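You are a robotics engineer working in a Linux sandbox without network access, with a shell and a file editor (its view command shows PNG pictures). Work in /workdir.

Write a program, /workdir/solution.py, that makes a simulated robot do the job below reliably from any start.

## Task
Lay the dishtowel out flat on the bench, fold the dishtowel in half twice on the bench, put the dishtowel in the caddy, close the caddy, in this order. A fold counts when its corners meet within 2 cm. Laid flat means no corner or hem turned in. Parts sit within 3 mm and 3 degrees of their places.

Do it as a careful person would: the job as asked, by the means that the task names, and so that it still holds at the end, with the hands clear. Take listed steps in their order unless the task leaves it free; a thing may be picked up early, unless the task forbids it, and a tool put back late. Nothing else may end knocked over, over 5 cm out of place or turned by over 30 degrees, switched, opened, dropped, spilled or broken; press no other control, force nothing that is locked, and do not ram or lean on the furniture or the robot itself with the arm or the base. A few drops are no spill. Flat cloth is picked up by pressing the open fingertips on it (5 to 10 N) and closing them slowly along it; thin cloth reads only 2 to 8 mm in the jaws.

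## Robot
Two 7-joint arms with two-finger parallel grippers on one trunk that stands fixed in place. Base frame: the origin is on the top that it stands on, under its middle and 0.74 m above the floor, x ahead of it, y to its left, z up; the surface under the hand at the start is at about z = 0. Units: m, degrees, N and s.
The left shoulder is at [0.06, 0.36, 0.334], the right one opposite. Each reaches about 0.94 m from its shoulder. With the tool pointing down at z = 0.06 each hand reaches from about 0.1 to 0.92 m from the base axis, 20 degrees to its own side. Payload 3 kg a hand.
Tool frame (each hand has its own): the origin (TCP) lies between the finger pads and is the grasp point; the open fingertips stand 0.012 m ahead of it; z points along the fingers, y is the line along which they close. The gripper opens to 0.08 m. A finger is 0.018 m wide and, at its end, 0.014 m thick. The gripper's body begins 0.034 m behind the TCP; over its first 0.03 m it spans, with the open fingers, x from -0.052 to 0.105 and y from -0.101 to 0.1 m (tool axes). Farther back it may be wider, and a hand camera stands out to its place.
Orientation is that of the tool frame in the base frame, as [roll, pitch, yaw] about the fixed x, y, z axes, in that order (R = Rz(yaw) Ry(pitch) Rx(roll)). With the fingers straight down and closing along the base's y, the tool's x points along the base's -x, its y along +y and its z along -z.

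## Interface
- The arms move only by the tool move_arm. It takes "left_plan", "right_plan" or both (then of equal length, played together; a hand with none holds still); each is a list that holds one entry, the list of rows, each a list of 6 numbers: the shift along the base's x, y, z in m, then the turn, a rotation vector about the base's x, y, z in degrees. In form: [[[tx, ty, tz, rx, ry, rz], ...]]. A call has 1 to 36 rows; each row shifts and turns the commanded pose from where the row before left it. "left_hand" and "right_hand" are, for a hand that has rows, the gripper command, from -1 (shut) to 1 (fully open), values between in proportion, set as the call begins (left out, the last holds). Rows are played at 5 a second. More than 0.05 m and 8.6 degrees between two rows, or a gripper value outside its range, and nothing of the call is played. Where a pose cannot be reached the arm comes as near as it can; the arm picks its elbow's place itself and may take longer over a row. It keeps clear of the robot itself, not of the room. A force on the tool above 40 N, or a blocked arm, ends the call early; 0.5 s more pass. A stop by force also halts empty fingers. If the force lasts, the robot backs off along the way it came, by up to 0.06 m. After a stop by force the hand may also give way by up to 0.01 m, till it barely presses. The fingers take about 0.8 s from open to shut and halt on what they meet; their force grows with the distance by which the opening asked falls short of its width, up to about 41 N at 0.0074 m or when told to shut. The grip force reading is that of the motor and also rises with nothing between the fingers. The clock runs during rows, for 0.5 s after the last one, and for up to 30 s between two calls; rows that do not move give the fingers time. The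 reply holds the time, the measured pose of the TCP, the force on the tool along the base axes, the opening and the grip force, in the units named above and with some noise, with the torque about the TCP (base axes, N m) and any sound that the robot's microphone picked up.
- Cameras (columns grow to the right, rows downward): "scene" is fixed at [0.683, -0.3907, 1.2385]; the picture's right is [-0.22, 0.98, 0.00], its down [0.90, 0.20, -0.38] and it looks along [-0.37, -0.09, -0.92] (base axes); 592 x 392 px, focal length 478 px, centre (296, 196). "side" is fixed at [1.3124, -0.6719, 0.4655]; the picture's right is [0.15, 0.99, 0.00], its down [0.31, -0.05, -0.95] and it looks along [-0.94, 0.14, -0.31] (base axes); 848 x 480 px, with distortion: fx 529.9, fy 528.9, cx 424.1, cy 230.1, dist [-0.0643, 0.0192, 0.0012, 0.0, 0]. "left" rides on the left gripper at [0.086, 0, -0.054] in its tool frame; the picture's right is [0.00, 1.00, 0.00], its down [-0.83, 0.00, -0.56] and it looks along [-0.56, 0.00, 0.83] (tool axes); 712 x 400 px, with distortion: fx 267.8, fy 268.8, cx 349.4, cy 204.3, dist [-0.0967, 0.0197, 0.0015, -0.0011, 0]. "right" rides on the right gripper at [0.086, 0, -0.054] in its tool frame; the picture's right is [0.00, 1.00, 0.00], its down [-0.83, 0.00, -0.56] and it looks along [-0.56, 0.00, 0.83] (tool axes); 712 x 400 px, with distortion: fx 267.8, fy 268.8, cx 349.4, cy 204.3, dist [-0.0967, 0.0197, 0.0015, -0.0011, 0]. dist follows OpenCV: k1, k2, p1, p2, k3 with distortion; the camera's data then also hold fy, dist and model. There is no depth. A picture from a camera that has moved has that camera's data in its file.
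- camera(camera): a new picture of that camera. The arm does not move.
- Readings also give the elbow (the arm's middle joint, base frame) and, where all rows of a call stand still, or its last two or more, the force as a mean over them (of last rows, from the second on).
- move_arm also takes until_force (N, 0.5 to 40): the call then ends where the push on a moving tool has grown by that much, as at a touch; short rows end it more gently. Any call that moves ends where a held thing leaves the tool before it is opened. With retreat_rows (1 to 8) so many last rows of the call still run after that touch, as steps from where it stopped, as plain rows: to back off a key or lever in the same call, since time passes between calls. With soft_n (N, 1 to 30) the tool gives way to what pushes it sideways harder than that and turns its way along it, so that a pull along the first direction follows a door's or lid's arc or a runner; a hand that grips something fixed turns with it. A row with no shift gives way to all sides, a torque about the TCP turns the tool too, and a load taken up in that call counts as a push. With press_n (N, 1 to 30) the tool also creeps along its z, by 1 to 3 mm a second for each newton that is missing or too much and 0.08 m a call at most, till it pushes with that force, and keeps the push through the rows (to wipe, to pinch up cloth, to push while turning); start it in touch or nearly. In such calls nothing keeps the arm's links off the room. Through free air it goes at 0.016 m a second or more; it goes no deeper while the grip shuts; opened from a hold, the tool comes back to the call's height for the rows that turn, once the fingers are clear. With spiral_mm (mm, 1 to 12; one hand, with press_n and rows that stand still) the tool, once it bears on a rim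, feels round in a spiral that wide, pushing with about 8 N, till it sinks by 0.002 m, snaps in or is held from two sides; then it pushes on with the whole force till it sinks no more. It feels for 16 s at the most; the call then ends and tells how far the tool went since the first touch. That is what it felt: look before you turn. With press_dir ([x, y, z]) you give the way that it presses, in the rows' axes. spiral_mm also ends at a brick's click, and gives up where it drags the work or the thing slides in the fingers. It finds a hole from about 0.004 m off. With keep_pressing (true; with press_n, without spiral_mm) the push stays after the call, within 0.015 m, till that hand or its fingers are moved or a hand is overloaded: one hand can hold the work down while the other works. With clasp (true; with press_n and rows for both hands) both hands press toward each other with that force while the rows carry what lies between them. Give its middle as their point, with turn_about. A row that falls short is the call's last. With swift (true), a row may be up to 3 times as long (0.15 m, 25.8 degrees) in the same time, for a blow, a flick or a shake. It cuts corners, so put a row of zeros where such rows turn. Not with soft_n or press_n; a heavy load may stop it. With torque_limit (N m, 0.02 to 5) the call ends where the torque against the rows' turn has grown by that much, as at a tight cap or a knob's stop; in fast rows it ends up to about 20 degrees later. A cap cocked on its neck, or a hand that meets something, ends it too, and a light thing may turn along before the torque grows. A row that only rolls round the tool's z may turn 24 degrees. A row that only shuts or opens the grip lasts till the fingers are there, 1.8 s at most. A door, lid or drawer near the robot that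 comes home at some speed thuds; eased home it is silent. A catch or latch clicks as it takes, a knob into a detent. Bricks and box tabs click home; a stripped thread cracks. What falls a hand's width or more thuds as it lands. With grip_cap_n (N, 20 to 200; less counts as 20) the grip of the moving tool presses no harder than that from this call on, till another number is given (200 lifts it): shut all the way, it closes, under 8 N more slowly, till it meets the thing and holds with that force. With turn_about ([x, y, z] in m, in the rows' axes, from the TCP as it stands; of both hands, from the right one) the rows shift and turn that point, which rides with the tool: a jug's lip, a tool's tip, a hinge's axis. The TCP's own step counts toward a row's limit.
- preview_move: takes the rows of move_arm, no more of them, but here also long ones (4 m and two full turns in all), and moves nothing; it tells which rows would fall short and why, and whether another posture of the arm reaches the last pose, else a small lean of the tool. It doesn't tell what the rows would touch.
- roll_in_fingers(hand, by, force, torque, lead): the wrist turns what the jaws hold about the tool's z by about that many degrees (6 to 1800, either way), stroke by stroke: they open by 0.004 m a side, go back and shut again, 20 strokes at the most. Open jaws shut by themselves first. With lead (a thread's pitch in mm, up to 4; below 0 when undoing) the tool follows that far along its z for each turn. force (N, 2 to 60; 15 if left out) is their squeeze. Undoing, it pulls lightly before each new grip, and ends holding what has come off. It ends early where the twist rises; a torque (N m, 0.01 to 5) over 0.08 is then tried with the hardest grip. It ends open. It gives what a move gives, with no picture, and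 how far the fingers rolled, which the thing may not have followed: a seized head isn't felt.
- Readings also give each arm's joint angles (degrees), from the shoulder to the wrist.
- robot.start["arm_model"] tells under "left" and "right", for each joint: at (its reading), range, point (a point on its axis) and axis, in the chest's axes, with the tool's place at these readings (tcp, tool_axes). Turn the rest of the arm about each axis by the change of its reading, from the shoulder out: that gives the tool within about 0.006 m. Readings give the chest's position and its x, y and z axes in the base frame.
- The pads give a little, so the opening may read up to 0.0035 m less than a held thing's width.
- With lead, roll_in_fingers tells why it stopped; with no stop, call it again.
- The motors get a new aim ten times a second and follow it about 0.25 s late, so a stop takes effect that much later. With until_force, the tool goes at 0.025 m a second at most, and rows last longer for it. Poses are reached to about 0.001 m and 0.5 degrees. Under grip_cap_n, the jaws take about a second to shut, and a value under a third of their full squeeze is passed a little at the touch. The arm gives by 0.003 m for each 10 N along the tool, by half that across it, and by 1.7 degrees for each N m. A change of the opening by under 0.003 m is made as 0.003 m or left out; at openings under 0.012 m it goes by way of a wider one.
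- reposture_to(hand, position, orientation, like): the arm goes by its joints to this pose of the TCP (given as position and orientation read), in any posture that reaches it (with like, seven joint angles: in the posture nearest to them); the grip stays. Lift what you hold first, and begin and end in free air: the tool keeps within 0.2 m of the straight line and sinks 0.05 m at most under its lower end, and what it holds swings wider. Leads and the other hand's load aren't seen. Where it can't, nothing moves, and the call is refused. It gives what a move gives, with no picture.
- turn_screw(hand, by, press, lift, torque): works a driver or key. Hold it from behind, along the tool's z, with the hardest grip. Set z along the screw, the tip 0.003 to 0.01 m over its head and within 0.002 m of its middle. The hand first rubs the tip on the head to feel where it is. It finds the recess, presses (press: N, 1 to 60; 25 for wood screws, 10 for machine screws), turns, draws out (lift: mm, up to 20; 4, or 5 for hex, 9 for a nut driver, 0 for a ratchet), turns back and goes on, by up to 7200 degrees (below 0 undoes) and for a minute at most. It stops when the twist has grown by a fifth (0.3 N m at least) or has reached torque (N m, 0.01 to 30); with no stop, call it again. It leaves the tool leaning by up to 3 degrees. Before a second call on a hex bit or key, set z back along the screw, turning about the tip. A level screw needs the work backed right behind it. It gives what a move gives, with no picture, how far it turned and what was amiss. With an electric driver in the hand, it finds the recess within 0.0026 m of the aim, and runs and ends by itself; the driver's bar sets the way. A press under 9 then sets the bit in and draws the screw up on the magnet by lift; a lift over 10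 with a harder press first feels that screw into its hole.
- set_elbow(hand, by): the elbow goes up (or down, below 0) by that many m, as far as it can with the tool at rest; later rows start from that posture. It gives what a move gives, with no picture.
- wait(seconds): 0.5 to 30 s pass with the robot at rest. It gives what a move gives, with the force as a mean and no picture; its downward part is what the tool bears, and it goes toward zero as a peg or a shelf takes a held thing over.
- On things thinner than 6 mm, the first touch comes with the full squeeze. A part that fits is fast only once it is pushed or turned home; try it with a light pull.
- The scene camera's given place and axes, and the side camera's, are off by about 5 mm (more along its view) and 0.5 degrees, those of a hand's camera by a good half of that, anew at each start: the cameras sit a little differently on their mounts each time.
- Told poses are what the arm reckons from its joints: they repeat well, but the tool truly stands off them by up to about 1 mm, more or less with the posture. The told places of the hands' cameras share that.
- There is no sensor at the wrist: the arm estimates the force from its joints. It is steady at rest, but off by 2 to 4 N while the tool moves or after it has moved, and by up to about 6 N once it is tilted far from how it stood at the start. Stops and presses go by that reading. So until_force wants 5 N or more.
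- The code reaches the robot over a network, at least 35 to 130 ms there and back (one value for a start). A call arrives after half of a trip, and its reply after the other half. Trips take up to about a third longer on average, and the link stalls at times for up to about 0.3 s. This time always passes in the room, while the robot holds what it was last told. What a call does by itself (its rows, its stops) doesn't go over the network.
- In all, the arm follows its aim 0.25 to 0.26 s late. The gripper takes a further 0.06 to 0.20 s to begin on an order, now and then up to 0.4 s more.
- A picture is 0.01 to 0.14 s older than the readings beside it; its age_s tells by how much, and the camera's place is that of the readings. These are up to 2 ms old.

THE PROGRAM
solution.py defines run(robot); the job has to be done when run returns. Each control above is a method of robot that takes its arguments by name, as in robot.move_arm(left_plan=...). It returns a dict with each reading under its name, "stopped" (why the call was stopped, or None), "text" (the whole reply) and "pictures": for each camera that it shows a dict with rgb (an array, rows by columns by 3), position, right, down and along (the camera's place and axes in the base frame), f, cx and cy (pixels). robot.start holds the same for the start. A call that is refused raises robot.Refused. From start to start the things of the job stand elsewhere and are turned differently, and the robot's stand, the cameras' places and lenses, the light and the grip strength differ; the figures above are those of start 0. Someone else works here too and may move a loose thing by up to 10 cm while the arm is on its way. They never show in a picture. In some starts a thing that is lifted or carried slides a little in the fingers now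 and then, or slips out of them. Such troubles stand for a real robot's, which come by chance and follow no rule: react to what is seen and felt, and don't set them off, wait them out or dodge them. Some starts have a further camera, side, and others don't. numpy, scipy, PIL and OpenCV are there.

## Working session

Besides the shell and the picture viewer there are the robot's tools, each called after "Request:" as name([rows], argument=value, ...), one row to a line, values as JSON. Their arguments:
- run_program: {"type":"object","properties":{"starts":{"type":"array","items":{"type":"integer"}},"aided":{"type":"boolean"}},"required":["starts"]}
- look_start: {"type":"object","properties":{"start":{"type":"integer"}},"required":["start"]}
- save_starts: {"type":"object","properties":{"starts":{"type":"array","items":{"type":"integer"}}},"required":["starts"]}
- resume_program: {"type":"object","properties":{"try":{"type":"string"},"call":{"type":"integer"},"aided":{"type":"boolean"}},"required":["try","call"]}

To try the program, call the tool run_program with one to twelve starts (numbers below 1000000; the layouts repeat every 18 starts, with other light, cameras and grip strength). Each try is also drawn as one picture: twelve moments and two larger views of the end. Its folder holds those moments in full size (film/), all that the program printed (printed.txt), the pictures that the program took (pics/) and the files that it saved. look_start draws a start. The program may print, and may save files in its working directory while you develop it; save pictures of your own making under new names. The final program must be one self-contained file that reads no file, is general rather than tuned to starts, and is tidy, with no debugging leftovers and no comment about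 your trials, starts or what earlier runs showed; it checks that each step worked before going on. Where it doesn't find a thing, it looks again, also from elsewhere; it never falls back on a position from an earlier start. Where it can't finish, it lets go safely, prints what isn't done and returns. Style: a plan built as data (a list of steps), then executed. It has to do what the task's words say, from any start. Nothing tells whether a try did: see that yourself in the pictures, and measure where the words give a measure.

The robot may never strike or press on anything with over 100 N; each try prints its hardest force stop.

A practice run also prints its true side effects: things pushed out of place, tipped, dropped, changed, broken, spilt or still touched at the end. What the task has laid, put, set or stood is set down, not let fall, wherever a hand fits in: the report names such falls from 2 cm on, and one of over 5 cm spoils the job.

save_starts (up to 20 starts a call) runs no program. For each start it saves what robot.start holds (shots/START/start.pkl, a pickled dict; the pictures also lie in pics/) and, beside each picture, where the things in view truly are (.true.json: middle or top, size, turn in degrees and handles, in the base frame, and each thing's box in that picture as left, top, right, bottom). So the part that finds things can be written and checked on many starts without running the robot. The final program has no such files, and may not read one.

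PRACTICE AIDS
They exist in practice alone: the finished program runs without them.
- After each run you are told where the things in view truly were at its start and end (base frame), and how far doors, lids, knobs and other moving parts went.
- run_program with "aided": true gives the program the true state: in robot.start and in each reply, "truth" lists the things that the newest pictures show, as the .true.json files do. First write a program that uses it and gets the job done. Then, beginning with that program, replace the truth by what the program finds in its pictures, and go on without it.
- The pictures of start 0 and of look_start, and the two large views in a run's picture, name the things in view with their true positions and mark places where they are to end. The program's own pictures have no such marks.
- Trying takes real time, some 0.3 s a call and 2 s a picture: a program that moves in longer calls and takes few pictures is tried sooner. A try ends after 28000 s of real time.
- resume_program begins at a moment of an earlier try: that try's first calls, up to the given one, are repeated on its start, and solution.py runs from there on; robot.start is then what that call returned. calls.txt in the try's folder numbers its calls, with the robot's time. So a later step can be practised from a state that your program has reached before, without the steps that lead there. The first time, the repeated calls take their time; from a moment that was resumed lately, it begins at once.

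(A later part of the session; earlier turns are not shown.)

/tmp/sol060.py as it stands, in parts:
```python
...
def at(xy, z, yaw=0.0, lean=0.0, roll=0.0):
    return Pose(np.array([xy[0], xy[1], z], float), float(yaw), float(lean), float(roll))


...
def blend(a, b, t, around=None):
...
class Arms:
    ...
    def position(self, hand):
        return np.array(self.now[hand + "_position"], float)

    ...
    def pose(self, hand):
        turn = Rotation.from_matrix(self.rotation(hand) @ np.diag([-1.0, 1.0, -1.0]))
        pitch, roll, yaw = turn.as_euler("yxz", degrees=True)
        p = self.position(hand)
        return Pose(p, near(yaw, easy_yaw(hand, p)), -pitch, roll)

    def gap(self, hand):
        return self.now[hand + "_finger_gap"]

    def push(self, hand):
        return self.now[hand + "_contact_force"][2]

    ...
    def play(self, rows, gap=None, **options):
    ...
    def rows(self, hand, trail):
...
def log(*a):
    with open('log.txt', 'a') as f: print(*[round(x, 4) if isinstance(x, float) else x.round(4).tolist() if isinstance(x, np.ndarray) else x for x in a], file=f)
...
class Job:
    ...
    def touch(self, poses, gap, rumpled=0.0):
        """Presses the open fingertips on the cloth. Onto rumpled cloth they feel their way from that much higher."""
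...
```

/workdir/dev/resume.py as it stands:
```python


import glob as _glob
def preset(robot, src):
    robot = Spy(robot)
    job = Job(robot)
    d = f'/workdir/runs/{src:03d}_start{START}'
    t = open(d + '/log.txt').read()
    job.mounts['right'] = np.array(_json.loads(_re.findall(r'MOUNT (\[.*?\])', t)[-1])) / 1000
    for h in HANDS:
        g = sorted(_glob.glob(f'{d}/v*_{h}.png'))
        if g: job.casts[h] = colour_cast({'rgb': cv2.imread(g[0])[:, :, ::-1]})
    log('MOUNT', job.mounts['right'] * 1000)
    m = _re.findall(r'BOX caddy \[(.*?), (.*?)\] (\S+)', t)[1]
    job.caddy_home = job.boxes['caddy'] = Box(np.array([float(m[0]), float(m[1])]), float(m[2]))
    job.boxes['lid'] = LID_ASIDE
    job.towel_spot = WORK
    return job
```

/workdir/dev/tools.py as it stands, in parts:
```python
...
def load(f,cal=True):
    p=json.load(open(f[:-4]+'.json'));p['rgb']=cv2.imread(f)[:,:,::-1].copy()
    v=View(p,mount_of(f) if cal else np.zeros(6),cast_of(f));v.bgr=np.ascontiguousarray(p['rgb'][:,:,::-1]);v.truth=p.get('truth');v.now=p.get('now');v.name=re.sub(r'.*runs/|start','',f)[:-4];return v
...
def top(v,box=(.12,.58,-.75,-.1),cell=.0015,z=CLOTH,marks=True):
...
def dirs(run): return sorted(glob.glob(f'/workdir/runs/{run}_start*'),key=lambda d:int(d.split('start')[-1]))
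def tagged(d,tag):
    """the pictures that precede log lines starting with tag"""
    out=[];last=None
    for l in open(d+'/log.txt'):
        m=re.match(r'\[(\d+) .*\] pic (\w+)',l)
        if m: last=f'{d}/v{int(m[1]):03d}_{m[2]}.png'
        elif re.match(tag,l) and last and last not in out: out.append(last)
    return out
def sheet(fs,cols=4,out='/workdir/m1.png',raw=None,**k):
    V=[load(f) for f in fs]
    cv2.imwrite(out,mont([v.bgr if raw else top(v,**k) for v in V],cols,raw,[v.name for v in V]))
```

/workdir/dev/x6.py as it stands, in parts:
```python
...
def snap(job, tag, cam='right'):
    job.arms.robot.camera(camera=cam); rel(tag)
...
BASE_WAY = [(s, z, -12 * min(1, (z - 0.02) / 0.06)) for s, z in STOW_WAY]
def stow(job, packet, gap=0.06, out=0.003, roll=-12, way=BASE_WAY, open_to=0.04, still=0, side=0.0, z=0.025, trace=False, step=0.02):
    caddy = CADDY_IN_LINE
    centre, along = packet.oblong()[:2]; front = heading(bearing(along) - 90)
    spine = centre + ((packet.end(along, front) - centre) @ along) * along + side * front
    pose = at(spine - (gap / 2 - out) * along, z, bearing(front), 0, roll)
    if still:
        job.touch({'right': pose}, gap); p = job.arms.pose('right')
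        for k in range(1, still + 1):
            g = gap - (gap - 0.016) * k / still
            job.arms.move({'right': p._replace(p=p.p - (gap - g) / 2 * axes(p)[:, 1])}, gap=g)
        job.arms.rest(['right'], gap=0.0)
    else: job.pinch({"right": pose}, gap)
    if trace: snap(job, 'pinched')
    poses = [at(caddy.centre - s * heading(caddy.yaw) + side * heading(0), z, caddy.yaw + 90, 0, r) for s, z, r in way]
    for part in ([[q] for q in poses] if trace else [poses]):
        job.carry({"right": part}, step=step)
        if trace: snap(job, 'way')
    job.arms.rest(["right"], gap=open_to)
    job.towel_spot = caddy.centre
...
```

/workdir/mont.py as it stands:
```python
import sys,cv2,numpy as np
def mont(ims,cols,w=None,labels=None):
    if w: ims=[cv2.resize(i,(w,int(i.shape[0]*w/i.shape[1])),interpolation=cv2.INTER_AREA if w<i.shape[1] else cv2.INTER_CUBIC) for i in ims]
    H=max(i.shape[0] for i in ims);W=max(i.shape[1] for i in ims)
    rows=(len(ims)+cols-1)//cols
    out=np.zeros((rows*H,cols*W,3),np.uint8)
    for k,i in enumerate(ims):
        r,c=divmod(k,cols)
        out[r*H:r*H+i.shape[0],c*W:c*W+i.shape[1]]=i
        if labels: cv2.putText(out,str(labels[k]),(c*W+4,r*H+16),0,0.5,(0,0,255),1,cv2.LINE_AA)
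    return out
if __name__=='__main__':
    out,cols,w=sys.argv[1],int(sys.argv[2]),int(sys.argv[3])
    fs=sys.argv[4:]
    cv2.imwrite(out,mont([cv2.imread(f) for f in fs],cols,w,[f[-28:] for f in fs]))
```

```bash
cd /workdir && cat > dev/v.py <<'E'
LW = ((0, .10), (0, .235), (-.13, .225), (-.10, .19), (-.05, .125), (0.02, .06), (0.06, .035))
S49 = dict(gap=.07, out=.018, roll=-20)
V = {63: (dict(lift=1, way=LW), {}), 64: (dict(lift=1, way=LW, gap=0.05), S49),
     65: (dict(side=.045), S49), 66: (dict(gap=.045, roll=30, z=.045), dict(still=3)),
     67: (dict(gap=.045, roll=30, z=.045, side=.055), dict(gap=.07, out=.012)), 68: (dict(away=((.03, .042, 0), (.055, .05, 0))), dict(still=3, gap=.07))}
E
./build "dev/resume.py dev/x6.py dev/v.py"
```

```text
 1286  7614 65818 solution.py
```

Request:
resume_program(try="060_start142", call=137, aided=true)

```text
start 142: the program ran to its end; ended at 319 s after 24 calls; force stops 0; side effects: none; picture: runs/063_start142/film.png
truly, at the start (base frame, m): dishtowel middle [0.065, -0.84, 0.019], its own corners [[0.097, -0.911, 0.003], [0.153, -0.746, 0.003], [-0.04, -0.764, 0.003], [-0.018, -0.975, 0.004]], 31% lying open; bench top [0.152, -0.335, 0.0], turned 90.0 degrees; towel box top [0.342, -0.04, 0.004], turned 90.0 degrees; caddy lid middle [0.361, -0.727, 0.018], turned 7.0 degrees; caddy middle [0.342, -0.04, 0.028], turned 90.0 degrees
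truly, at the end (base frame, m): dishtowel middle [0.39, 0.073, 0.016], its own corners [[0.443, -0.045, 0.013], [0.456, -0.015, 0.017], [0.467, -0.012, 0.026], [0.441, -0.053, 0.007]], 27% lying open; bench top [0.152, -0.335, 0.0], turned 90.0 degrees; towel box top [0.391, 0.061, 0.004], turned 0.0 degrees; caddy lid middle [0.4, -0.81, 0.018], turned 90.0 degrees; caddy middle [0.391, 0.061, 0.028], turned 0.0 degrees
```

Request:
resume_program(try="060_start144", call=152, aided=true)

```text
start 144: the program crashed; ended at 355 s after 17 calls; force stops 1, the hardest at 40 N; side effects: none; picture: runs/064_start144/film.png
truly, at the start (base frame, m): dishtowel middle [0.088, -0.811, 0.018], its own corners [[0.085, -0.896, 0.003], [0.211, -0.769, 0.003], [0.028, -0.698, 0.003], [-0.042, -0.906, 0.004]], 32% lying open; bench top [0.152, -0.335, 0.0], turned 90.0 degrees; towel box top [0.342, -0.04, 0.004], turned 90.0 degrees; caddy lid middle [0.385, -0.894, 0.018], turned 159.0 degrees; caddy middle [0.342, -0.04, 0.028], turned 90.0 degrees
truly, at the end (base frame, m): dishtowel middle [0.395, -0.497, 0.012], its own corners [[0.479, -0.557, 0.005], [0.458, -0.61, 0.016], [0.454, -0.607, 0.007], [0.456, -0.603, 0.003]], 27% lying open; bench top [0.152, -0.335, 0.0], turned 90.0 degrees; towel box top [0.389, 0.059, 0.004], turned 0.0 degrees; caddy lid middle [0.385, -0.894, 0.018], turned 159.0 degrees; display plinth middle [0.157, -0.495, -0.311], turned 90.0 degrees
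Traceback (most recent call last):
  File "solution.py", line 1280, in run
    stow(job, packet, **s)
    ~~~~^^^^^^^^^^^^^^^^^^
  File "solution.py", line 1265, in stow
    else: job.pinch({"right": pose}, gap)
          ~~~~~~~~~^^^^^^^^^^^^^^^^^^^^^^
  File "solution.py", line 758, in pinch
    self.touch(poses, gap, rumpled)
    ~~~~~~~~~~^^^^^^^^^^^^^^^^^^^^^
  File "solution.py", line 750, in touch
    arms.move(poses)
    ~~~~~~~~~^^^^^^^
  File "solution.py", line 182, in move
    raise Trouble(stopped)
<run_path>.Trouble: stopped in row 1 (right hand): the force on the tool passed its limit at 40 N (the readings are from after the stop); the commanded pose is now the measured one
```

Request:
resume_program(try="060_start142", call=137, aided=true)

```text
start 142: the program ran to its end; ended at 319 s after 25 calls; force stops 0; side effects: none; picture: runs/065_start142/film.png
truly, at the start (base frame, m): dishtowel middle [0.065, -0.84, 0.019], its own corners [[0.097, -0.911, 0.003], [0.153, -0.746, 0.003], [-0.04, -0.764, 0.003], [-0.018, -0.975, 0.004]], 31% lying open; bench top [0.152, -0.335, 0.0], turned 90.0 degrees; towel box top [0.342, -0.04, 0.004], turned 90.0 degrees; caddy lid middle [0.361, -0.727, 0.018], turned 7.0 degrees; caddy middle [0.342, -0.04, 0.028], turned 90.0 degrees
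truly, at the end (base frame, m): dishtowel middle [0.393, 0.057, 0.016], its own corners [[0.459, -0.031, 0.025], [0.456, -0.054, 0.007], [0.46, -0.054, 0.014], [0.454, -0.046, 0.019]], 26% lying open; bench top [0.152, -0.335, 0.0], turned 90.0 degrees; towel box top [0.391, 0.061, 0.004], turned 0.0 degrees; caddy lid middle [0.4, -0.81, 0.018], turned 90.0 degrees; caddy middle [0.391, 0.061, 0.028], turned 0.0 degrees
```

Request:
resume_program(try="060_start144", call=152, aided=true)

```text
start 144: the program crashed; ended at 361 s after 22 calls; force stops 0; side effects: hand towel is still touched; picture: runs/066_start144/film.png
truly, at the start (base frame, m): dishtowel middle [0.088, -0.811, 0.018], its own corners [[0.085, -0.896, 0.003], [0.211, -0.769, 0.003], [0.028, -0.698, 0.003], [-0.042, -0.906, 0.004]], 32% lying open; bench top [0.152, -0.335, 0.0], turned 90.0 degrees; towel box top [0.342, -0.04, 0.004], turned 90.0 degrees; caddy lid middle [0.385, -0.894, 0.018], turned 159.0 degrees; caddy middle [0.342, -0.04, 0.028], turned 90.0 degrees
truly, at the end (base frame, m): dishtowel middle [0.393, -0.531, 0.013], its own corners [[0.457, -0.63, 0.017], [0.462, -0.628, 0.012], [0.46, -0.626, 0.003], [0.456, -0.618, 0.028]], 23% lying open; bench top [0.152, -0.335, 0.0], turned 90.0 degrees; towel box top [0.389, 0.059, 0.004], turned 0.0 degrees; caddy lid middle [0.385, -0.894, 0.018], turned 159.0 degrees; display plinth middle [0.157, -0.495, -0.311], turned 90.0 degrees
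Traceback (most recent call last):
  File "solution.py", line 1280, in run
    stow(job, packet, **s)
    ~~~~^^^^^^^^^^^^^^^^^^
  File "solution.py", line 1263, in stow
    job.arms.move({'right': p._replace(p=p.p - (gap - g) / 2 * axes(p)[:, 1])}, gap=g)
    ~~~~~~~~~~~~~^^^^^^^^^^^^^^^^^^^^^^^^^^^^^^^^^^^^^^^^^^^^^^^^^^^^^^^^^^^^^^^^^^^^^
  File "solution.py", line 182, in move
    raise Trouble(stopped)
<run_path>.Trouble: stopped in row 1 (right hand): the held thing left the tool; the commanded pose is now the measured one
```

Request:
resume_program(try="060_start142", call=137, aided=true)

```text
start 142: the program ran to its end; ended at 324 s after 28 calls; force stops 0; side effects: none; picture: runs/067_start142/film.png
truly, at the start (base frame, m): dishtowel middle [0.065, -0.84, 0.019], its own corners [[0.097, -0.911, 0.003], [0.153, -0.746, 0.003], [-0.04, -0.764, 0.003], [-0.018, -0.975, 0.004]], 31% lying open; bench top [0.152, -0.335, 0.0], turned 90.0 degrees; towel box top [0.342, -0.04, 0.004], turned 90.0 degrees; caddy lid middle [0.361, -0.727, 0.018], turned 7.0 degrees; caddy middle [0.342, -0.04, 0.028], turned 90.0 degrees
truly, at the end (base frame, m): dishtowel middle [0.392, 0.078, 0.017], its own corners [[0.46, -0.009, 0.027], [0.459, -0.03, 0.007], [0.466, -0.019, 0.016], [0.461, -0.024, 0.018]], 25% lying open; bench top [0.152, -0.335, 0.0], turned 90.0 degrees; towel box top [0.391, 0.061, 0.004], turned 0.0 degrees; caddy lid middle [0.4, -0.81, 0.018], turned 90.0 degrees; caddy middle [0.391, 0.061, 0.028], turned 0.0 degrees
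```

Request:
resume_program(try="060_start144", call=152, aided=true)

```text
start 144: the program ran to its end; ended at 377 s after 30 calls; force stops 0; side effects: none; picture: runs/068_start144/film.png
truly, at the start (base frame, m): dishtowel middle [0.088, -0.811, 0.018], its own corners [[0.085, -0.896, 0.003], [0.211, -0.769, 0.003], [0.028, -0.698, 0.003], [-0.042, -0.906, 0.004]], 32% lying open; bench top [0.152, -0.335, 0.0], turned 90.0 degrees; towel box top [0.342, -0.04, 0.004], turned 90.0 degrees; caddy lid middle [0.385, -0.894, 0.018], turned 159.0 degrees; caddy middle [0.342, -0.04, 0.028], turned 90.0 degrees
truly, at the end (base frame, m): dishtowel middle [0.395, 0.089, 0.017], its own corners [[0.461, -0.013, 0.022], [0.464, -0.013, 0.016], [0.462, -0.016, 0.007], [0.46, 0.0, 0.029]], 24% lying open; bench top [0.152, -0.335, 0.0], turned 90.0 degrees; towel box top [0.39, 0.061, 0.004], turned 0.0 degrees; caddy lid middle [0.385, -0.894, 0.018], turned 159.0 degrees; caddy middle [0.39, 0.061, 0.028], turned 0.0 degrees
```

```bash
cd /workdir; NOSTRIP=strip ./rl 63 68
```

```text
063_start142 {lift:1,way:((0,0.1),(0,0.235),(-0.13,0.225),(-0.1,0.19),(-0.05,0.125),(0.02,0.06),(0.06,0.035))}{} 
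    bench (464,-591,20) (12,1,7) (-8,4,-13) (-11,12,-17) S=25 top45
    caddy (456,-15,17) (11,3,9) (-15,-38,-10) (-13,-30,-4) S=49 top38
064_start144 {lift:1,way:((0,0.1),(0,0.235),(-0.13,0.225),(-0.1,0.19),(-0.05,0.125),(0.02,0.06),(0.06,0.035)),gap:0.05}{gap:0.07,out:0.018,roll:-20} 
    bench (454,-607,7) (4,-3,9) (25,50,-2) (2,4,-4) S=57 top33
<run_path>.Trouble: stopped in row 1 (right hand): the force on the tool passed its limit at 40 N (the readings are from after the stop); the commanded pose is now the measured one
065_start142 {side:0.045}{gap:0.07,out:0.018,roll:-20} 
    bench (458,-622,3) (5,-5,6) (-5,-17,7) (-4,-4,17) S=18 top38
    caddy (456,-54,7) (4,0,7) (-2,8,12) (3,23,18) S=23 top38
066_start144 {gap:0.045,roll:30,z:0.045}{still:3} 
    bench (460,-622,3) (3,-2,9) (-3,-5,14) (-3,7,24) S=12 top32
<run_path>.Trouble: stopped in row 1 (right hand): the held thing left the tool; the commanded pose is now the measured one
067_start142 {gap:0.045,roll:30,z:0.045,side:0.055}{gap:0.07,out:0.012} 
    bench (457,-620,3) (5,-4,7) (-4,-13,6) (-7,0,22) S=14 top44
    caddy (459,-30,7) (7,11,9) (2,6,11) (1,21,20) S=21 top42
068_start144 {away:((0.03,0.042,0),(0.055,0.05,0))}{still:3,gap:0.07} 
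    bench (461,-626,3) (3,-2,8) (1,-7,13) (-6,2,24) S=11 top30
    caddy (462,-16,7) (2,3,9) (-1,3,15) (-2,16,22) S=16 top41
```

```bash
cd /workdir; ls runs | tail -3; cat > dev/xs.py <<'E'
exec(open('/workdir/dev/tools.py').read())
a,b=int(sys.argv[1]),int(sys.argv[2]); tag=sys.argv[3] if len(sys.argv)>3 else 'bench'
fs=[f for r in range(a,b+1) for d in dirs('%03d'%r) for f in tagged(d,'REL '+tag)]
sheet(fs,4,box=(.28,.50,-.67,-.37) if tag=='bench' else (.28,.50,-.09,.21),cell=.0007,z=.018)
E
python3 dev/xs.py 61 68; ./lg 064_start144 150 | tail -8
```

```text
066_start144
067_start142
068_start144
[14 t=351.5] pic right [[0.479,-0.557,0.005],[0.458,-0.61,0.016],[0.454,-0.607,0.007],[0.456,-0.603,0.003]] 0.27 0.033
TOWEL 0.267 [0.3965,-0.4956] [0.0684,0.9977] 0.2226 0.1634 [1.6,1.7,2.7,3.9,18.6]
REL bench (454,-607,7) (4,-3,9) (25,50,-2) (2,4,-4) S=57 top33
PINCH {'right': [0.402,-0.412,0.025,-3.92,0.0,-20.0]}
[15 t=353.3] R[0.403,-0.412,0.11] F-1.4 g69.7/0 j30,27 
[16 t=354.3] R[0.402,-0.412,0.036] F-2.0 g69.7/0 j30,29  
[17 t=355.3] R[0.402,-0.412,0.028] F1.8 g69.5/0 j30,29  STOP in row 1 (right hand): the force on the tool passed its limit at 40 stops so far: 1,the h
    joints [-41.1,18.5,29.5,154.3,-79.2,28.9,67.4]
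```

View /workdir/m1.png

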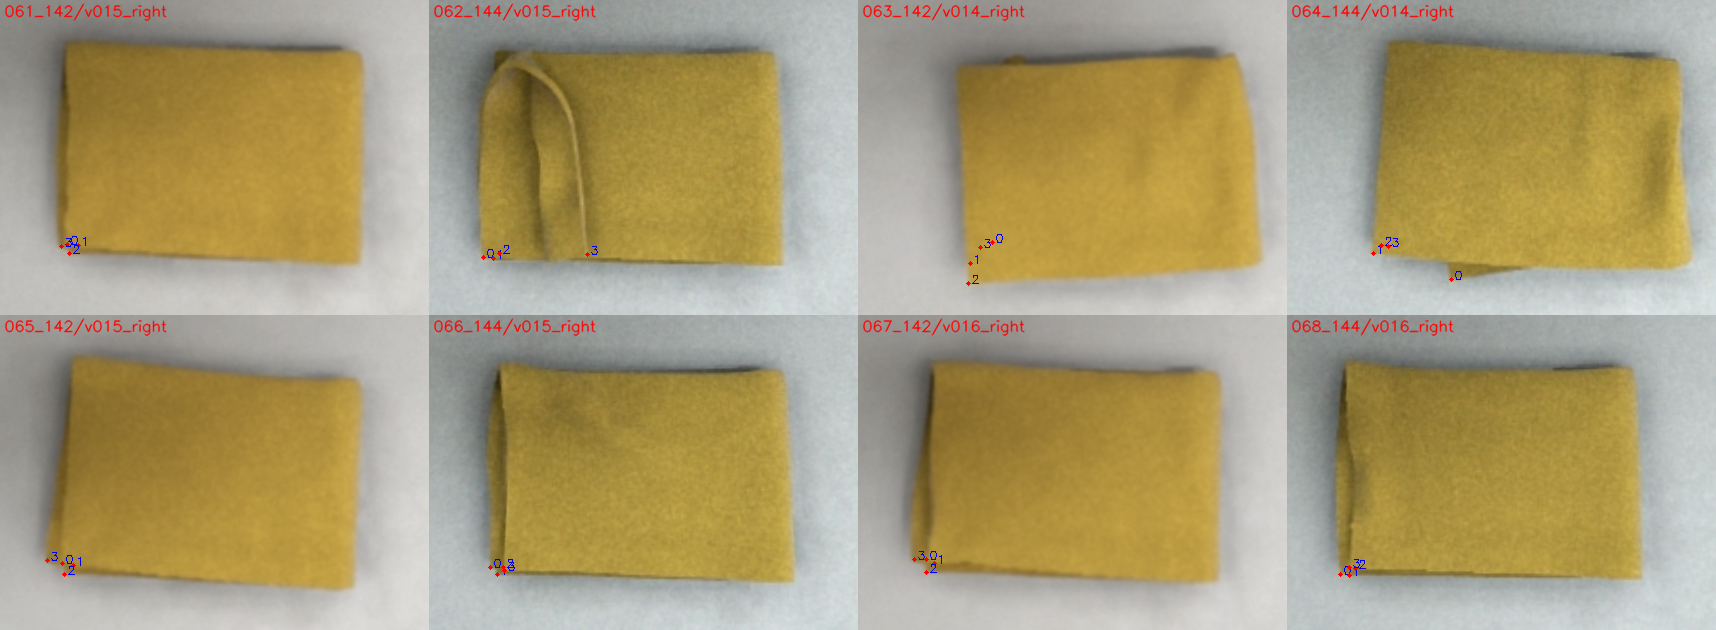

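```bash
cd /workdir && cat > /tmp/s1.py <<'E'
exec(open('/workdir/dev/tools.py').read())
R='/workdir/runs/060_start'
fs=[R+'143/v226_right.png',R+'143/v237_right.png',R+'143/v244_right.png',R+'143/v415_right.png',R+'143/v426_right.png',R+'143/v433_right.png',R+'147/v194_right.png',R+'147/v205_right.png',R+'147/v212_right.png',R+'142/v140_right.png',R+'142/v151_right.png',R+'142/v158_right.png']
ims=[]
for i,f in enumerate(fs):
    v=load(f)
    im=top(v,box=(.29,.49,-.68,-.19),cell=.0008,z=.010)
    for x in (.31,.46): cv2.line(im,(0,int((x-.29)/.0008)),(im.shape[1],int((x-.29)/.0008)),(255,0,0),1)
    y=int((-.63+.68)/.0008); cv2.line(im,(y,0),(y,300),(255,0,0),1)
    ims.append(im)
cv2.imwrite('/workdir/m1.png',mont(ims,3,None,[f[-22:] for f in fs]))
E
python3 /tmp/s1.py; ./lg 060_start143 130 | sed -n '/^\[23[3-9] /p;/^\[240 /p;/^\[42[3-9] /p;/^END/p'
```

```text
[233 t=493.8] R[0.388,-0.244,0.02] F2.3 g54.8/0 j9,10  
[234 t=495.4] R[0.3884,-0.2447,0.0164] F8.9 g54.5/0 j8,10 press_n=9.00 
[235 t=497.6] R[0.389,-0.244,0.018] F10.9 g8.5/31 j8,11 
[236 t=500.0] R[0.391,-0.417,0.163] F0.2 g7.3/29 j26,31  
[237 t=500.0] pic right
END [0.4615,-0.6258]
[238 t=502.5] R[0.388,-0.581,0.041] F1.0 g7.0/28 j12,21  
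[239 t=503.7] R[0.388,-0.581,0.042] F1.1 g50.0/0 j12,21 
[240 t=505.1] R[0.388,-0.622,0.11] F1.9 g50.0/0 j-1,22  
[423 t=900.2] R[0.3877,-0.2462,0.0163] F10.2 g55.3/0 j-16,3 press_n=9.00 
[424 t=902.8] R[0.388,-0.246,0.017] F11.5 g13.0/28 j-17,4 
[425 t=905.2] R[0.387,-0.42,0.163] F0.4 g10.7/30 j-23,31  
[426 t=905.2] pic right
END [0.4552,-0.6308]
[427 t=907.6] R[0.382,-0.585,0.042] F1.5 g7.5/20 j-35,31  
[428 t=908.8] R[0.382,-0.585,0.042] F0.9 g50.0/0 j-35,31 
[429 t=910.2] R[0.382,-0.627,0.109] F2.0 g50.0/0 j-58,24  
```

View /workdir/m1.png

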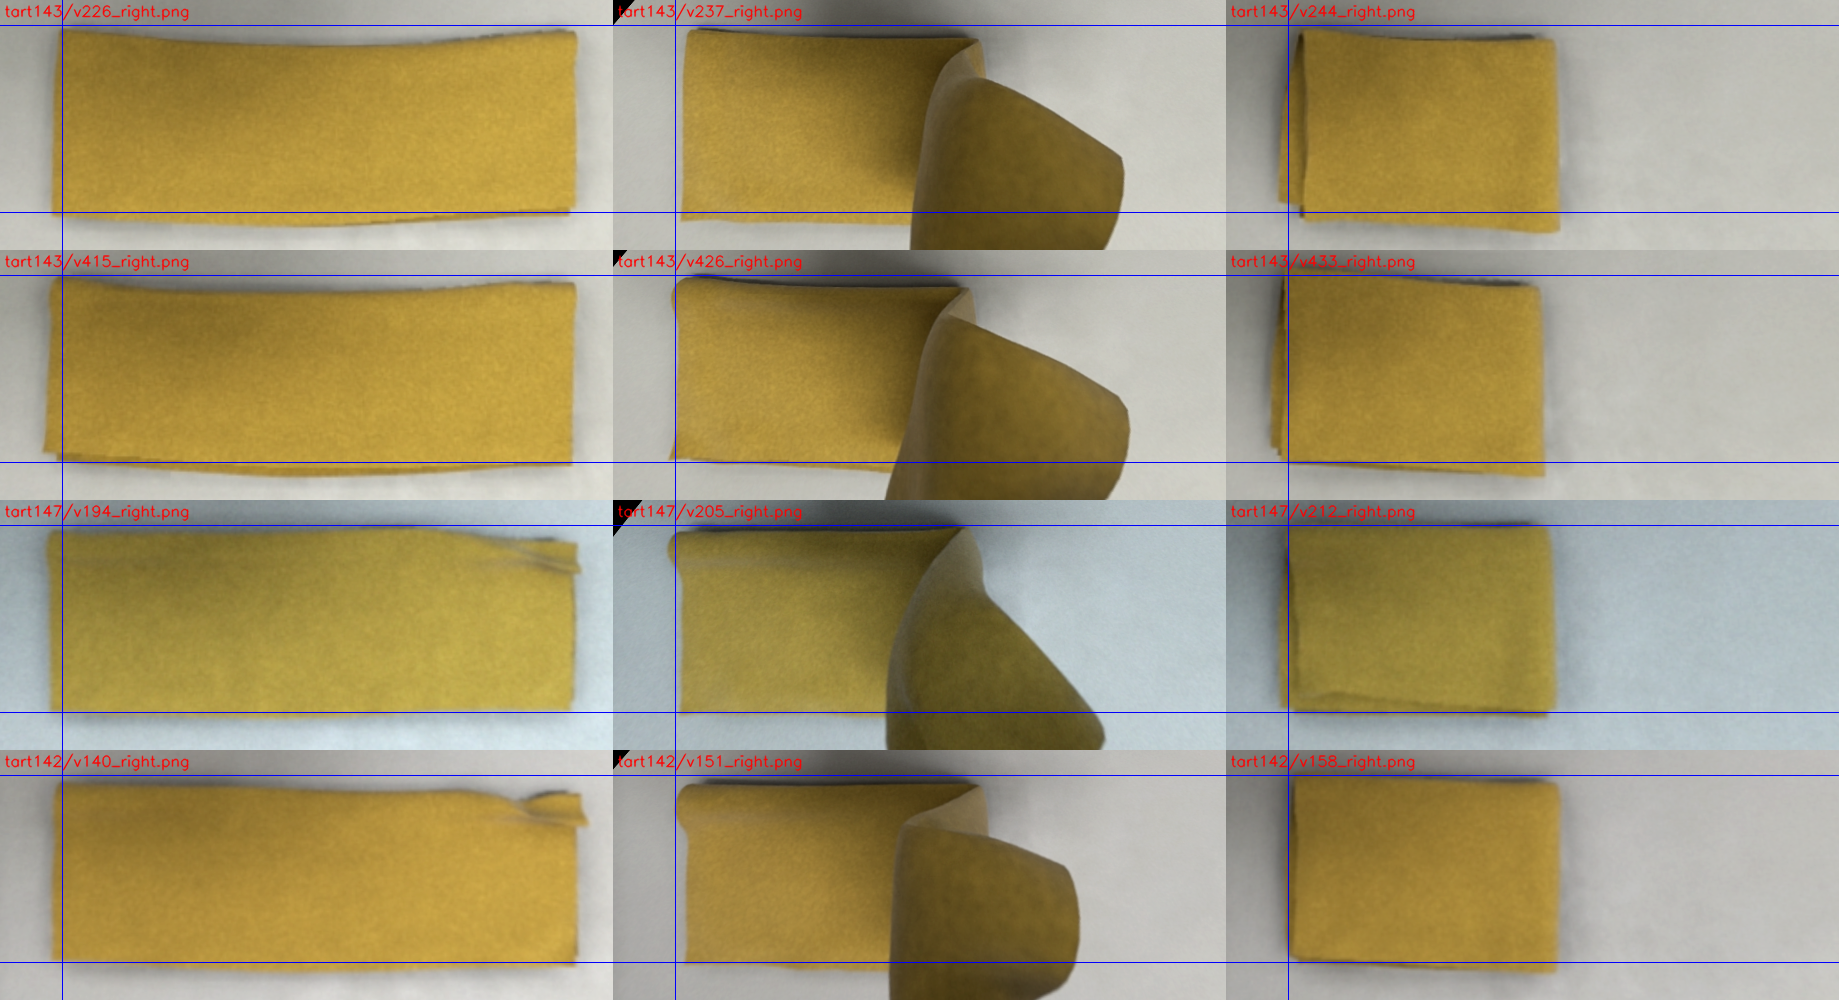

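```bash
cd /workdir && python3 - <<'E'
s=open('dev/x6.py').read()
s=s.replace("trace=False, step=0.02):","trace=False, step=0.02, scoop=0):")
s=s.replace("    if still:\n","""    if scoop:
        job.touch({'right': pose}, gap); p = job.arms.pose('right')
        q = at(p.p, p.p[2] - 0.003, p.yaw, p.lean, scoop)
        job.arms.play({'right': job.arms.rows('right', [blend(p, q, t) for t in (.1, .35, .6, .85, 1, 1)])}, gap=0.0)
    elif still:
""")
s=s.replace("    if trace: snap(job, 'pinched')","    log('REL pinch z%.1f gap %.1f F%s' % (job.arms.position('right')[2] * 1000, job.arms.gap('right') * 1000, job.arms.push('right')))\n    if trace: snap(job, 'pinched')")
open('dev/x6.py','w').write(s)
E
cat > dev/v.py <<'E'
LOW = ((.03, .042, 0), (.055, .05, 0))
F1 = dict(gap=.05, roll=20, z=.043, away=LOW); F2 = dict(away=LOW); F3 = dict(gap=.045, roll=30, z=.045, away=((.03, .044, 15), (.055, .055, 0)))
FAR = [(-0.35, 0.05, -6), (-0.23, 0.105, -12), (-0.09, 0.105, -12), (-0.01, 0.09, -12), (0.055, 0.07, -6), (0.09, 0.05, 0), (0.092, 0.036, 0)]
V = {69: (F1, dict(scoop=-22)), 70: (F1, dict(scoop=-22)), 71: (F2, dict(way=FAR)), 72: (F2, dict(way=FAR)),
     73: (F3, dict(out=.009)), 74: (F3, dict(out=.009)), 75: (F1, dict(gap=.065, roll=-9, out=.005)), 76: (F1, dict(gap=.065, roll=-9, out=.005))}
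E
./build "dev/resume.py dev/x6.py dev/v.py"
```

```text
 1291  7686 66349 solution.py
```

Request:
resume_program(try="060_start142", call=137, aided=true)

```text
start 142: the program ran to its end; ended at 320 s after 26 calls; force stops 0; side effects: none; picture: runs/069_start142/film.png
truly, at the start (base frame, m): dishtowel middle [0.065, -0.84, 0.019], its own corners [[0.097, -0.911, 0.003], [0.153, -0.746, 0.003], [-0.04, -0.764, 0.003], [-0.018, -0.975, 0.004]], 31% lying open; bench top [0.152, -0.335, 0.0], turned 90.0 degrees; towel box top [0.342, -0.04, 0.004], turned 90.0 degrees; caddy lid middle [0.361, -0.727, 0.018], turned 7.0 degrees; caddy middle [0.342, -0.04, 0.028], turned 90.0 degrees
truly, at the end (base frame, m): dishtowel middle [0.389, 0.075, 0.016], its own corners [[0.447, -0.021, 0.025], [0.448, -0.034, 0.007], [0.453, -0.032, 0.014], [0.444, -0.036, 0.017]], 26% lying open; bench top [0.152, -0.335, 0.0], turned 90.0 degrees; towel box top [0.39, 0.06, 0.004], turned 0.0 degrees; caddy lid middle [0.4, -0.81, 0.018], turned 90.0 degrees; caddy middle [0.39, 0.06, 0.028], turned 0.0 degrees
```

Request:
resume_program(try="060_start144", call=152, aided=true)

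```text
start 144: the program ran to its end; ended at 372 s after 27 calls; force stops 1, the hardest at 40 N; side effects: none; picture: runs/070_start144/film.png
truly, at the start (base frame, m): dishtowel middle [0.088, -0.811, 0.018], its own corners [[0.085, -0.896, 0.003], [0.211, -0.769, 0.003], [0.028, -0.698, 0.003], [-0.042, -0.906, 0.004]], 32% lying open; bench top [0.152, -0.335, 0.0], turned 90.0 degrees; towel box top [0.342, -0.04, 0.004], turned 90.0 degrees; caddy lid middle [0.385, -0.894, 0.018], turned 159.0 degrees; caddy middle [0.342, -0.04, 0.028], turned 90.0 degrees
truly, at the end (base frame, m): dishtowel middle [0.393, 0.078, 0.016], its own corners [[0.456, -0.027, 0.021], [0.461, -0.025, 0.016], [0.46, -0.028, 0.007], [0.458, -0.014, 0.03]], 25% lying open; bench top [0.152, -0.335, 0.0], turned 90.0 degrees; towel box top [0.39, 0.061, 0.004], turned 0.0 degrees; caddy lid middle [0.385, -0.894, 0.018], turned 159.0 degrees; caddy middle [0.39, 0.061, 0.028], turned 0.0 degrees
```

Request:
resume_program(try="060_start142", call=137, aided=true)

```text
start 142: the program ran to its end; ended at 321 s after 26 calls; force stops 0; side effects: none; picture: runs/071_start142/film.png
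truly, at the start (base frame, m): dishtowel middle [0.065, -0.84, 0.019], its own corners [[0.097, -0.911, 0.003], [0.153, -0.746, 0.003], [-0.04, -0.764, 0.003], [-0.018, -0.975, 0.004]], 31% lying open; bench top [0.152, -0.335, 0.0], turned 90.0 degrees; towel box top [0.342, -0.04, 0.004], turned 90.0 degrees; caddy lid middle [0.361, -0.727, 0.018], turned 7.0 degrees; caddy middle [0.342, -0.04, 0.028], turned 90.0 degrees
truly, at the end (base frame, m): dishtowel middle [0.391, 0.095, 0.017], its own corners [[0.462, 0.005, 0.025], [0.456, -0.007, 0.007], [0.465, -0.004, 0.013], [0.459, -0.009, 0.016]], 25% lying open; bench top [0.152, -0.335, 0.0], turned 90.0 degrees; towel box top [0.391, 0.069, 0.004], turned 0.0 degrees; caddy lid middle [0.4, -0.81, 0.018], turned 90.0 degrees; caddy middle [0.391, 0.069, 0.028], turned 0.0 degrees
```

Request:
resume_program(try="060_start144", call=152, aided=true)

```text
start 144: the program ran to its end; ended at 375 s after 28 calls; force stops 0; side effects: none; picture: runs/072_start144/film.png
truly, at the start (base frame, m): dishtowel middle [0.088, -0.811, 0.018], its own corners [[0.085, -0.896, 0.003], [0.211, -0.769, 0.003], [0.028, -0.698, 0.003], [-0.042, -0.906, 0.004]], 32% lying open; bench top [0.152, -0.335, 0.0], turned 90.0 degrees; towel box top [0.342, -0.04, 0.004], turned 90.0 degrees; caddy lid middle [0.385, -0.894, 0.018], turned 159.0 degrees; caddy middle [0.342, -0.04, 0.028], turned 90.0 degrees
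truly, at the end (base frame, m): dishtowel middle [0.395, 0.096, 0.017], its own corners [[0.46, -0.007, 0.022], [0.464, -0.005, 0.016], [0.462, -0.006, 0.007], [0.461, 0.004, 0.029]], 24% lying open; bench top [0.152, -0.335, 0.0], turned 90.0 degrees; towel box top [0.39, 0.069, 0.004], turned 0.0 degrees; caddy lid middle [0.385, -0.894, 0.018], turned 159.0 degrees; caddy middle [0.39, 0.069, 0.028], turned 0.0 degrees
```

Request:
resume_program(try="060_start142", call=137, aided=true)

```text
start 142: the program ran to its end; ended at 320 s after 26 calls; force stops 0; side effects: none; picture: runs/073_start142/film.png
truly, at the start (base frame, m): dishtowel middle [0.065, -0.84, 0.019], its own corners [[0.097, -0.911, 0.003], [0.153, -0.746, 0.003], [-0.04, -0.764, 0.003], [-0.018, -0.975, 0.004]], 31% lying open; bench top [0.152, -0.335, 0.0], turned 90.0 degrees; towel box top [0.342, -0.04, 0.004], turned 90.0 degrees; caddy lid middle [0.361, -0.727, 0.018], turned 7.0 degrees; caddy middle [0.342, -0.04, 0.028], turned 90.0 degrees
truly, at the end (base frame, m): dishtowel middle [0.39, 0.079, 0.016], its own corners [[0.455, -0.016, 0.025], [0.451, -0.024, 0.007], [0.458, -0.018, 0.013], [0.452, -0.032, 0.012]], 26% lying open; bench top [0.152, -0.335, 0.0], turned 90.0 degrees; towel box top [0.391, 0.061, 0.004], turned 0.0 degrees; caddy lid middle [0.4, -0.81, 0.018], turned 90.0 degrees; caddy middle [0.391, 0.061, 0.028], turned 0.0 degrees
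```

Request:
resume_program(try="060_start144", call=152, aided=true)

```text
start 144: the program ran to its end; ended at 373 s after 27 calls; force stops 0; side effects: none; picture: runs/074_start144/film.png
truly, at the start (base frame, m): dishtowel middle [0.088, -0.811, 0.018], its own corners [[0.085, -0.896, 0.003], [0.211, -0.769, 0.003], [0.028, -0.698, 0.003], [-0.042, -0.906, 0.004]], 32% lying open; bench top [0.152, -0.335, 0.0], turned 90.0 degrees; towel box top [0.342, -0.04, 0.004], turned 90.0 degrees; caddy lid middle [0.385, -0.894, 0.018], turned 159.0 degrees; caddy middle [0.342, -0.04, 0.028], turned 90.0 degrees
truly, at the end (base frame, m): dishtowel middle [0.392, 0.081, 0.016], its own corners [[0.457, -0.021, 0.023], [0.462, -0.021, 0.017], [0.462, -0.021, 0.007], [0.457, -0.011, 0.031]], 26% lying open; bench top [0.152, -0.335, 0.0], turned 90.0 degrees; towel box top [0.389, 0.062, 0.004], turned 0.0 degrees; caddy lid middle [0.385, -0.894, 0.018], turned 159.0 degrees; caddy middle [0.389, 0.062, 0.028], turned 0.0 degrees
```

Request:
resume_program(try="060_start142", call=137, aided=true)

```text
start 142: the program ran to its end; ended at 321 s after 26 calls; force stops 0; side effects: none; picture: runs/075_start142/film.png
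truly, at the start (base frame, m): dishtowel middle [0.065, -0.84, 0.019], its own corners [[0.097, -0.911, 0.003], [0.153, -0.746, 0.003], [-0.04, -0.764, 0.003], [-0.018, -0.975, 0.004]], 31% lying open; bench top [0.152, -0.335, 0.0], turned 90.0 degrees; towel box top [0.342, -0.04, 0.004], turned 90.0 degrees; caddy lid middle [0.361, -0.727, 0.018], turned 7.0 degrees; caddy middle [0.342, -0.04, 0.028], turned 90.0 degrees
truly, at the end (base frame, m): dishtowel middle [0.389, 0.075, 0.017], its own corners [[0.454, -0.017, 0.025], [0.454, -0.036, 0.007], [0.46, -0.023, 0.015], [0.452, -0.029, 0.015]], 26% lying open; bench top [0.152, -0.335, 0.0], turned 90.0 degrees; towel box top [0.391, 0.06, 0.004], turned 0.0 degrees; caddy lid middle [0.4, -0.81, 0.018], turned 90.0 degrees; caddy middle [0.391, 0.06, 0.028], turned 0.0 degrees
```

Request:
resume_program(try="060_start144", call=152, aided=true)

```text
start 144: the program ran to its end; ended at 374 s after 27 calls; force stops 0; side effects: none; picture: runs/076_start144/film.png
truly, at the start (base frame, m): dishtowel middle [0.088, -0.811, 0.018], its own corners [[0.085, -0.896, 0.003], [0.211, -0.769, 0.003], [0.028, -0.698, 0.003], [-0.042, -0.906, 0.004]], 32% lying open; bench top [0.152, -0.335, 0.0], turned 90.0 degrees; towel box top [0.342, -0.04, 0.004], turned 90.0 degrees; caddy lid middle [0.385, -0.894, 0.018], turned 159.0 degrees; caddy middle [0.342, -0.04, 0.028], turned 90.0 degrees
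truly, at the end (base frame, m): dishtowel middle [0.391, 0.087, 0.017], its own corners [[0.458, -0.022, 0.022], [0.463, -0.008, 0.014], [0.462, -0.007, 0.007], [0.457, -0.012, 0.031]], 26% lying open; bench top [0.152, -0.335, 0.0], turned 90.0 degrees; towel box top [0.39, 0.062, 0.004], turned 0.0 degrees; caddy lid middle [0.385, -0.894, 0.018], turned 159.0 degrees; caddy middle [0.39, 0.062, 0.028], turned 0.0 degrees
```

```bash
cd /workdir; NOSTRIP=strip ./rl 69 76 | cut -c1-150
```

```text
069_start142 {gap:0.05,roll:20,z:0.043,away:((0.03,0.042,0),(0.055,0.05,0))}{scoop:-22} 
    bench (456,-617,3) (4,-4,7) (-2,-13,4) (-6,-8,16) S=13 top36
    pinch z19.8 gap 14.7 F13.9
    caddy (448,-34,7) (5,2,7) (-4,-2,10) (-1,13,18) S=15 top38
070_start144 {gap:0.05,roll:20,z:0.043,away:((0.03,0.042,0),(0.055,0.05,0))}{scoop:-22} 
    bench (460,-628,3) (3,-2,8) (0,-9,13) (-3,0,25) S=9 top31
    pinch z21.2 gap 14.3 F5.4
    caddy (460,-28,7) (1,3,9) (-4,1,14) (-2,14,23) S=14 top34
071_start142 {away:((0.03,0.042,0),(0.055,0.05,0))}{way:[(-0.35,0.05,-6),(-0.23,0.105,-12),(-0.09,0.105,-12),(-0.01,0.09,-12),(0.055,0.07,-6),(0.09,0.
    bench (456,-620,3) (5,-4,6) (-1,-10,5) (-4,-2,17) S=10 top37
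    pinch z21.7 gap 16.3 F7.6
    caddy (456,-7,7) (9,3,6) (3,-2,9) (6,12,18) S=14 top41
072_start144 {away:((0.03,0.042,0),(0.055,0.05,0))}{way:[(-0.35,0.05,-6),(-0.23,0.105,-12),(-0.09,0.105,-12),(-0.01,0.09,-12),(0.055,0.07,-6),(0.09,0.
    bench (461,-627,3) (2,-2,7) (-1,-10,13) (-2,2,23) S=12 top31
    pinch z21.0 gap 14.4 F8.2
    caddy (462,-6,7) (2,1,9) (-2,-1,15) (-1,10,22) S=11 top40
073_start142 {gap:0.045,roll:30,z:0.045,away:((0.03,0.044,15),(0.055,0.055,0))}{out:0.009} 
    bench (457,-616,3) (5,-4,7) (-6,-17,2) (-8,-1,18) S=18 top44
    pinch z21.5 gap 17.0 F10.0
    caddy (451,-24,7) (7,6,6) (1,-8,5) (4,8,18) S=16 top40
074_start144 {gap:0.045,roll:30,z:0.045,away:((0.03,0.044,15),(0.055,0.055,0))}{out:0.009} 
    bench (460,-623,3) (2,-2,9) (-4,-5,14) (-4,6,23) S=11 top31
    pinch z20.6 gap 14.4 F5.0
    caddy (462,-21,7) (0,0,10) (-5,0,16) (-5,10,24) S=11 top35
075_start142 {gap:0.05,roll:20,z:0.043,away:((0.03,0.042,0),(0.055,0.05,0))}{gap:0.065,roll:-9,out:0.005} 
    bench (455,-617,3) (5,-4,7) (-2,-13,4) (-6,-7,16) S=13 top36
    pinch z21.2 gap 14.4 F13.1
    caddy (454,-36,7) (6,13,8) (-2,7,8) (0,19,18) S=19 top42
076_start144 {gap:0.05,roll:20,z:0.043,away:((0.03,0.042,0),(0.055,0.05,0))}{gap:0.065,roll:-9,out:0.005} 
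    bench (461,-623,3) (3,-2,7) (-3,-17,12) (-5,-8,24) S=17 top35
    pinch z20.4 gap 14.3 F10.6
    caddy (462,-7,7) (1,-1,7) (-4,-15,15) (-5,-5,24) S=16 top39
```

```bash
cd /workdir && cat > dev/v.py <<'E'
LOW = ((.03, .042, 0), (.055, .05, 0))
F2 = dict(away=LOW)
FAR = [(-0.35, 0.05, -6), (-0.23, 0.105, -12), (-0.09, 0.105, -12), (-0.01, 0.09, -12), (0.055, 0.07, -6), (0.09, 0.05, 0), (0.091, 0.04, 0), (0.08, 0.034, 0)]
V = {77: (dict(F2, lat=-.003), dict(way=FAR, out=.007)), 78: (dict(F2, lat=-.003), dict(way=FAR, out=.007)),
     79: (dict(F2, lat=-.003, over=.009), dict(way=FAR, gap=.05, out=.003, roll=-14)), 80: (dict(F2, lat=-.003, over=.009), dict(way=FAR, gap=.05, out=.003, roll=-14)),
     81: (dict(F2, lat=-.003, over=.011), dict(way=FAR, out=-.002)), 82: (dict(F2, lat=-.003, over=.011), dict(way=FAR, out=.012))}
E
./build "dev/resume.py dev/x6.py dev/v.py"
```

```text
 1292  7682 66394 solution.py
```

Request:
resume_program(try="060_start142", call=137, aided=true)

```text
start 142: the program ran to its end; ended at 322 s after 27 calls; force stops 0; side effects: none; picture: runs/077_start142/film.png
truly, at the start (base frame, m): dishtowel middle [0.065, -0.84, 0.019], its own corners [[0.097, -0.911, 0.003], [0.153, -0.746, 0.003], [-0.04, -0.764, 0.003], [-0.018, -0.975, 0.004]], 31% lying open; bench top [0.152, -0.335, 0.0], turned 90.0 degrees; towel box top [0.342, -0.04, 0.004], turned 90.0 degrees; caddy lid middle [0.361, -0.727, 0.018], turned 7.0 degrees; caddy middle [0.342, -0.04, 0.028], turned 90.0 degrees
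truly, at the end (base frame, m): dishtowel middle [0.39, 0.091, 0.018], its own corners [[0.456, -0.004, 0.024], [0.455, -0.012, 0.007], [0.458, -0.008, 0.012], [0.454, -0.014, 0.014]], 25% lying open; bench top [0.152, -0.335, 0.0], turned 90.0 degrees; towel box top [0.391, 0.06, 0.004], turned 0.0 degrees; caddy lid middle [0.4, -0.81, 0.018], turned 90.0 degrees; caddy middle [0.391, 0.06, 0.028], turned 0.0 degrees
```

Request:
resume_program(try="060_start144", call=152, aided=true)

```text
start 144: the program ran to its end; ended at 377 s after 28 calls; force stops 0; side effects: none; picture: runs/078_start144/film.png
truly, at the start (base frame, m): dishtowel middle [0.088, -0.811, 0.018], its own corners [[0.085, -0.896, 0.003], [0.211, -0.769, 0.003], [0.028, -0.698, 0.003], [-0.042, -0.906, 0.004]], 32% lying open; bench top [0.152, -0.335, 0.0], turned 90.0 degrees; towel box top [0.342, -0.04, 0.004], turned 90.0 degrees; caddy lid middle [0.385, -0.894, 0.018], turned 159.0 degrees; caddy middle [0.342, -0.04, 0.028], turned 90.0 degrees
truly, at the end (base frame, m): dishtowel middle [0.392, 0.086, 0.017], its own corners [[0.459, -0.013, 0.022], [0.46, -0.01, 0.015], [0.458, -0.03, 0.009], [0.458, -0.002, 0.03]], 26% lying open; bench top [0.152, -0.335, 0.0], turned 90.0 degrees; towel box top [0.389, 0.059, 0.004], turned 0.0 degrees; caddy lid middle [0.385, -0.894, 0.018], turned 159.0 degrees; caddy middle [0.389, 0.059, 0.028], turned 0.0 degrees
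```

Request:
resume_program(try="060_start142", call=137, aided=true)

```text
start 142: the program ran to its end; ended at 321 s after 27 calls; force stops 0; side effects: none; picture: runs/079_start142/film.png
truly, at the start (base frame, m): dishtowel middle [0.065, -0.84, 0.019], its own corners [[0.097, -0.911, 0.003], [0.153, -0.746, 0.003], [-0.04, -0.764, 0.003], [-0.018, -0.975, 0.004]], 31% lying open; bench top [0.152, -0.335, 0.0], turned 90.0 degrees; towel box top [0.342, -0.04, 0.004], turned 90.0 degrees; caddy lid middle [0.361, -0.727, 0.018], turned 7.0 degrees; caddy middle [0.342, -0.04, 0.028], turned 90.0 degrees
truly, at the end (base frame, m): dishtowel middle [0.388, 0.067, 0.016], its own corners [[0.448, -0.025, 0.025], [0.451, -0.046, 0.007], [0.452, -0.033, 0.014], [0.445, -0.037, 0.016]], 26% lying open; bench top [0.152, -0.335, 0.0], turned 90.0 degrees; towel box top [0.391, 0.06, 0.004], turned 0.0 degrees; caddy lid middle [0.4, -0.81, 0.018], turned 90.0 degrees; caddy middle [0.391, 0.06, 0.028], turned 0.0 degrees
```

Request:
resume_program(try="060_start144", call=152, aided=true)

```text
start 144: the program ran to its end; ended at 376 s after 28 calls; force stops 0; side effects: none; picture: runs/080_start144/film.png
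truly, at the start (base frame, m): dishtowel middle [0.088, -0.811, 0.018], its own corners [[0.085, -0.896, 0.003], [0.211, -0.769, 0.003], [0.028, -0.698, 0.003], [-0.042, -0.906, 0.004]], 32% lying open; bench top [0.152, -0.335, 0.0], turned 90.0 degrees; towel box top [0.342, -0.04, 0.004], turned 90.0 degrees; caddy lid middle [0.385, -0.894, 0.018], turned 159.0 degrees; caddy middle [0.342, -0.04, 0.028], turned 90.0 degrees
truly, at the end (base frame, m): dishtowel middle [0.39, 0.085, 0.017], its own corners [[0.456, -0.021, 0.021], [0.455, -0.021, 0.015], [0.455, -0.02, 0.007], [0.457, -0.007, 0.03]], 25% lying open; bench top [0.152, -0.335, 0.0], turned 90.0 degrees; towel box top [0.39, 0.06, 0.004], turned 0.0 degrees; caddy lid middle [0.385, -0.894, 0.018], turned 159.0 degrees; caddy middle [0.39, 0.06, 0.028], turned 0.0 degrees
```

Request:
resume_program(try="060_start142", call=137, aided=true)

```text
start 142: the program ran to its end; ended at 322 s after 27 calls; force stops 0; side effects: none; picture: runs/081_start142/film.png
truly, at the start (base frame, m): dishtowel middle [0.065, -0.84, 0.019], its own corners [[0.097, -0.911, 0.003], [0.153, -0.746, 0.003], [-0.04, -0.764, 0.003], [-0.018, -0.975, 0.004]], 31% lying open; bench top [0.152, -0.335, 0.0], turned 90.0 degrees; towel box top [0.342, -0.04, 0.004], turned 90.0 degrees; caddy lid middle [0.361, -0.727, 0.018], turned 7.0 degrees; caddy middle [0.342, -0.04, 0.028], turned 90.0 degrees
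truly, at the end (base frame, m): dishtowel middle [0.392, 0.075, 0.017], its own corners [[0.461, -0.006, 0.025], [0.445, -0.053, 0.007], [0.463, -0.015, 0.012], [0.46, -0.019, 0.017]], 25% lying open; bench top [0.152, -0.335, 0.0], turned 90.0 degrees; towel box top [0.391, 0.06, 0.004], turned 0.0 degrees; caddy lid middle [0.4, -0.81, 0.018], turned 90.0 degrees; caddy middle [0.391, 0.06, 0.028], turned 0.0 degrees
```

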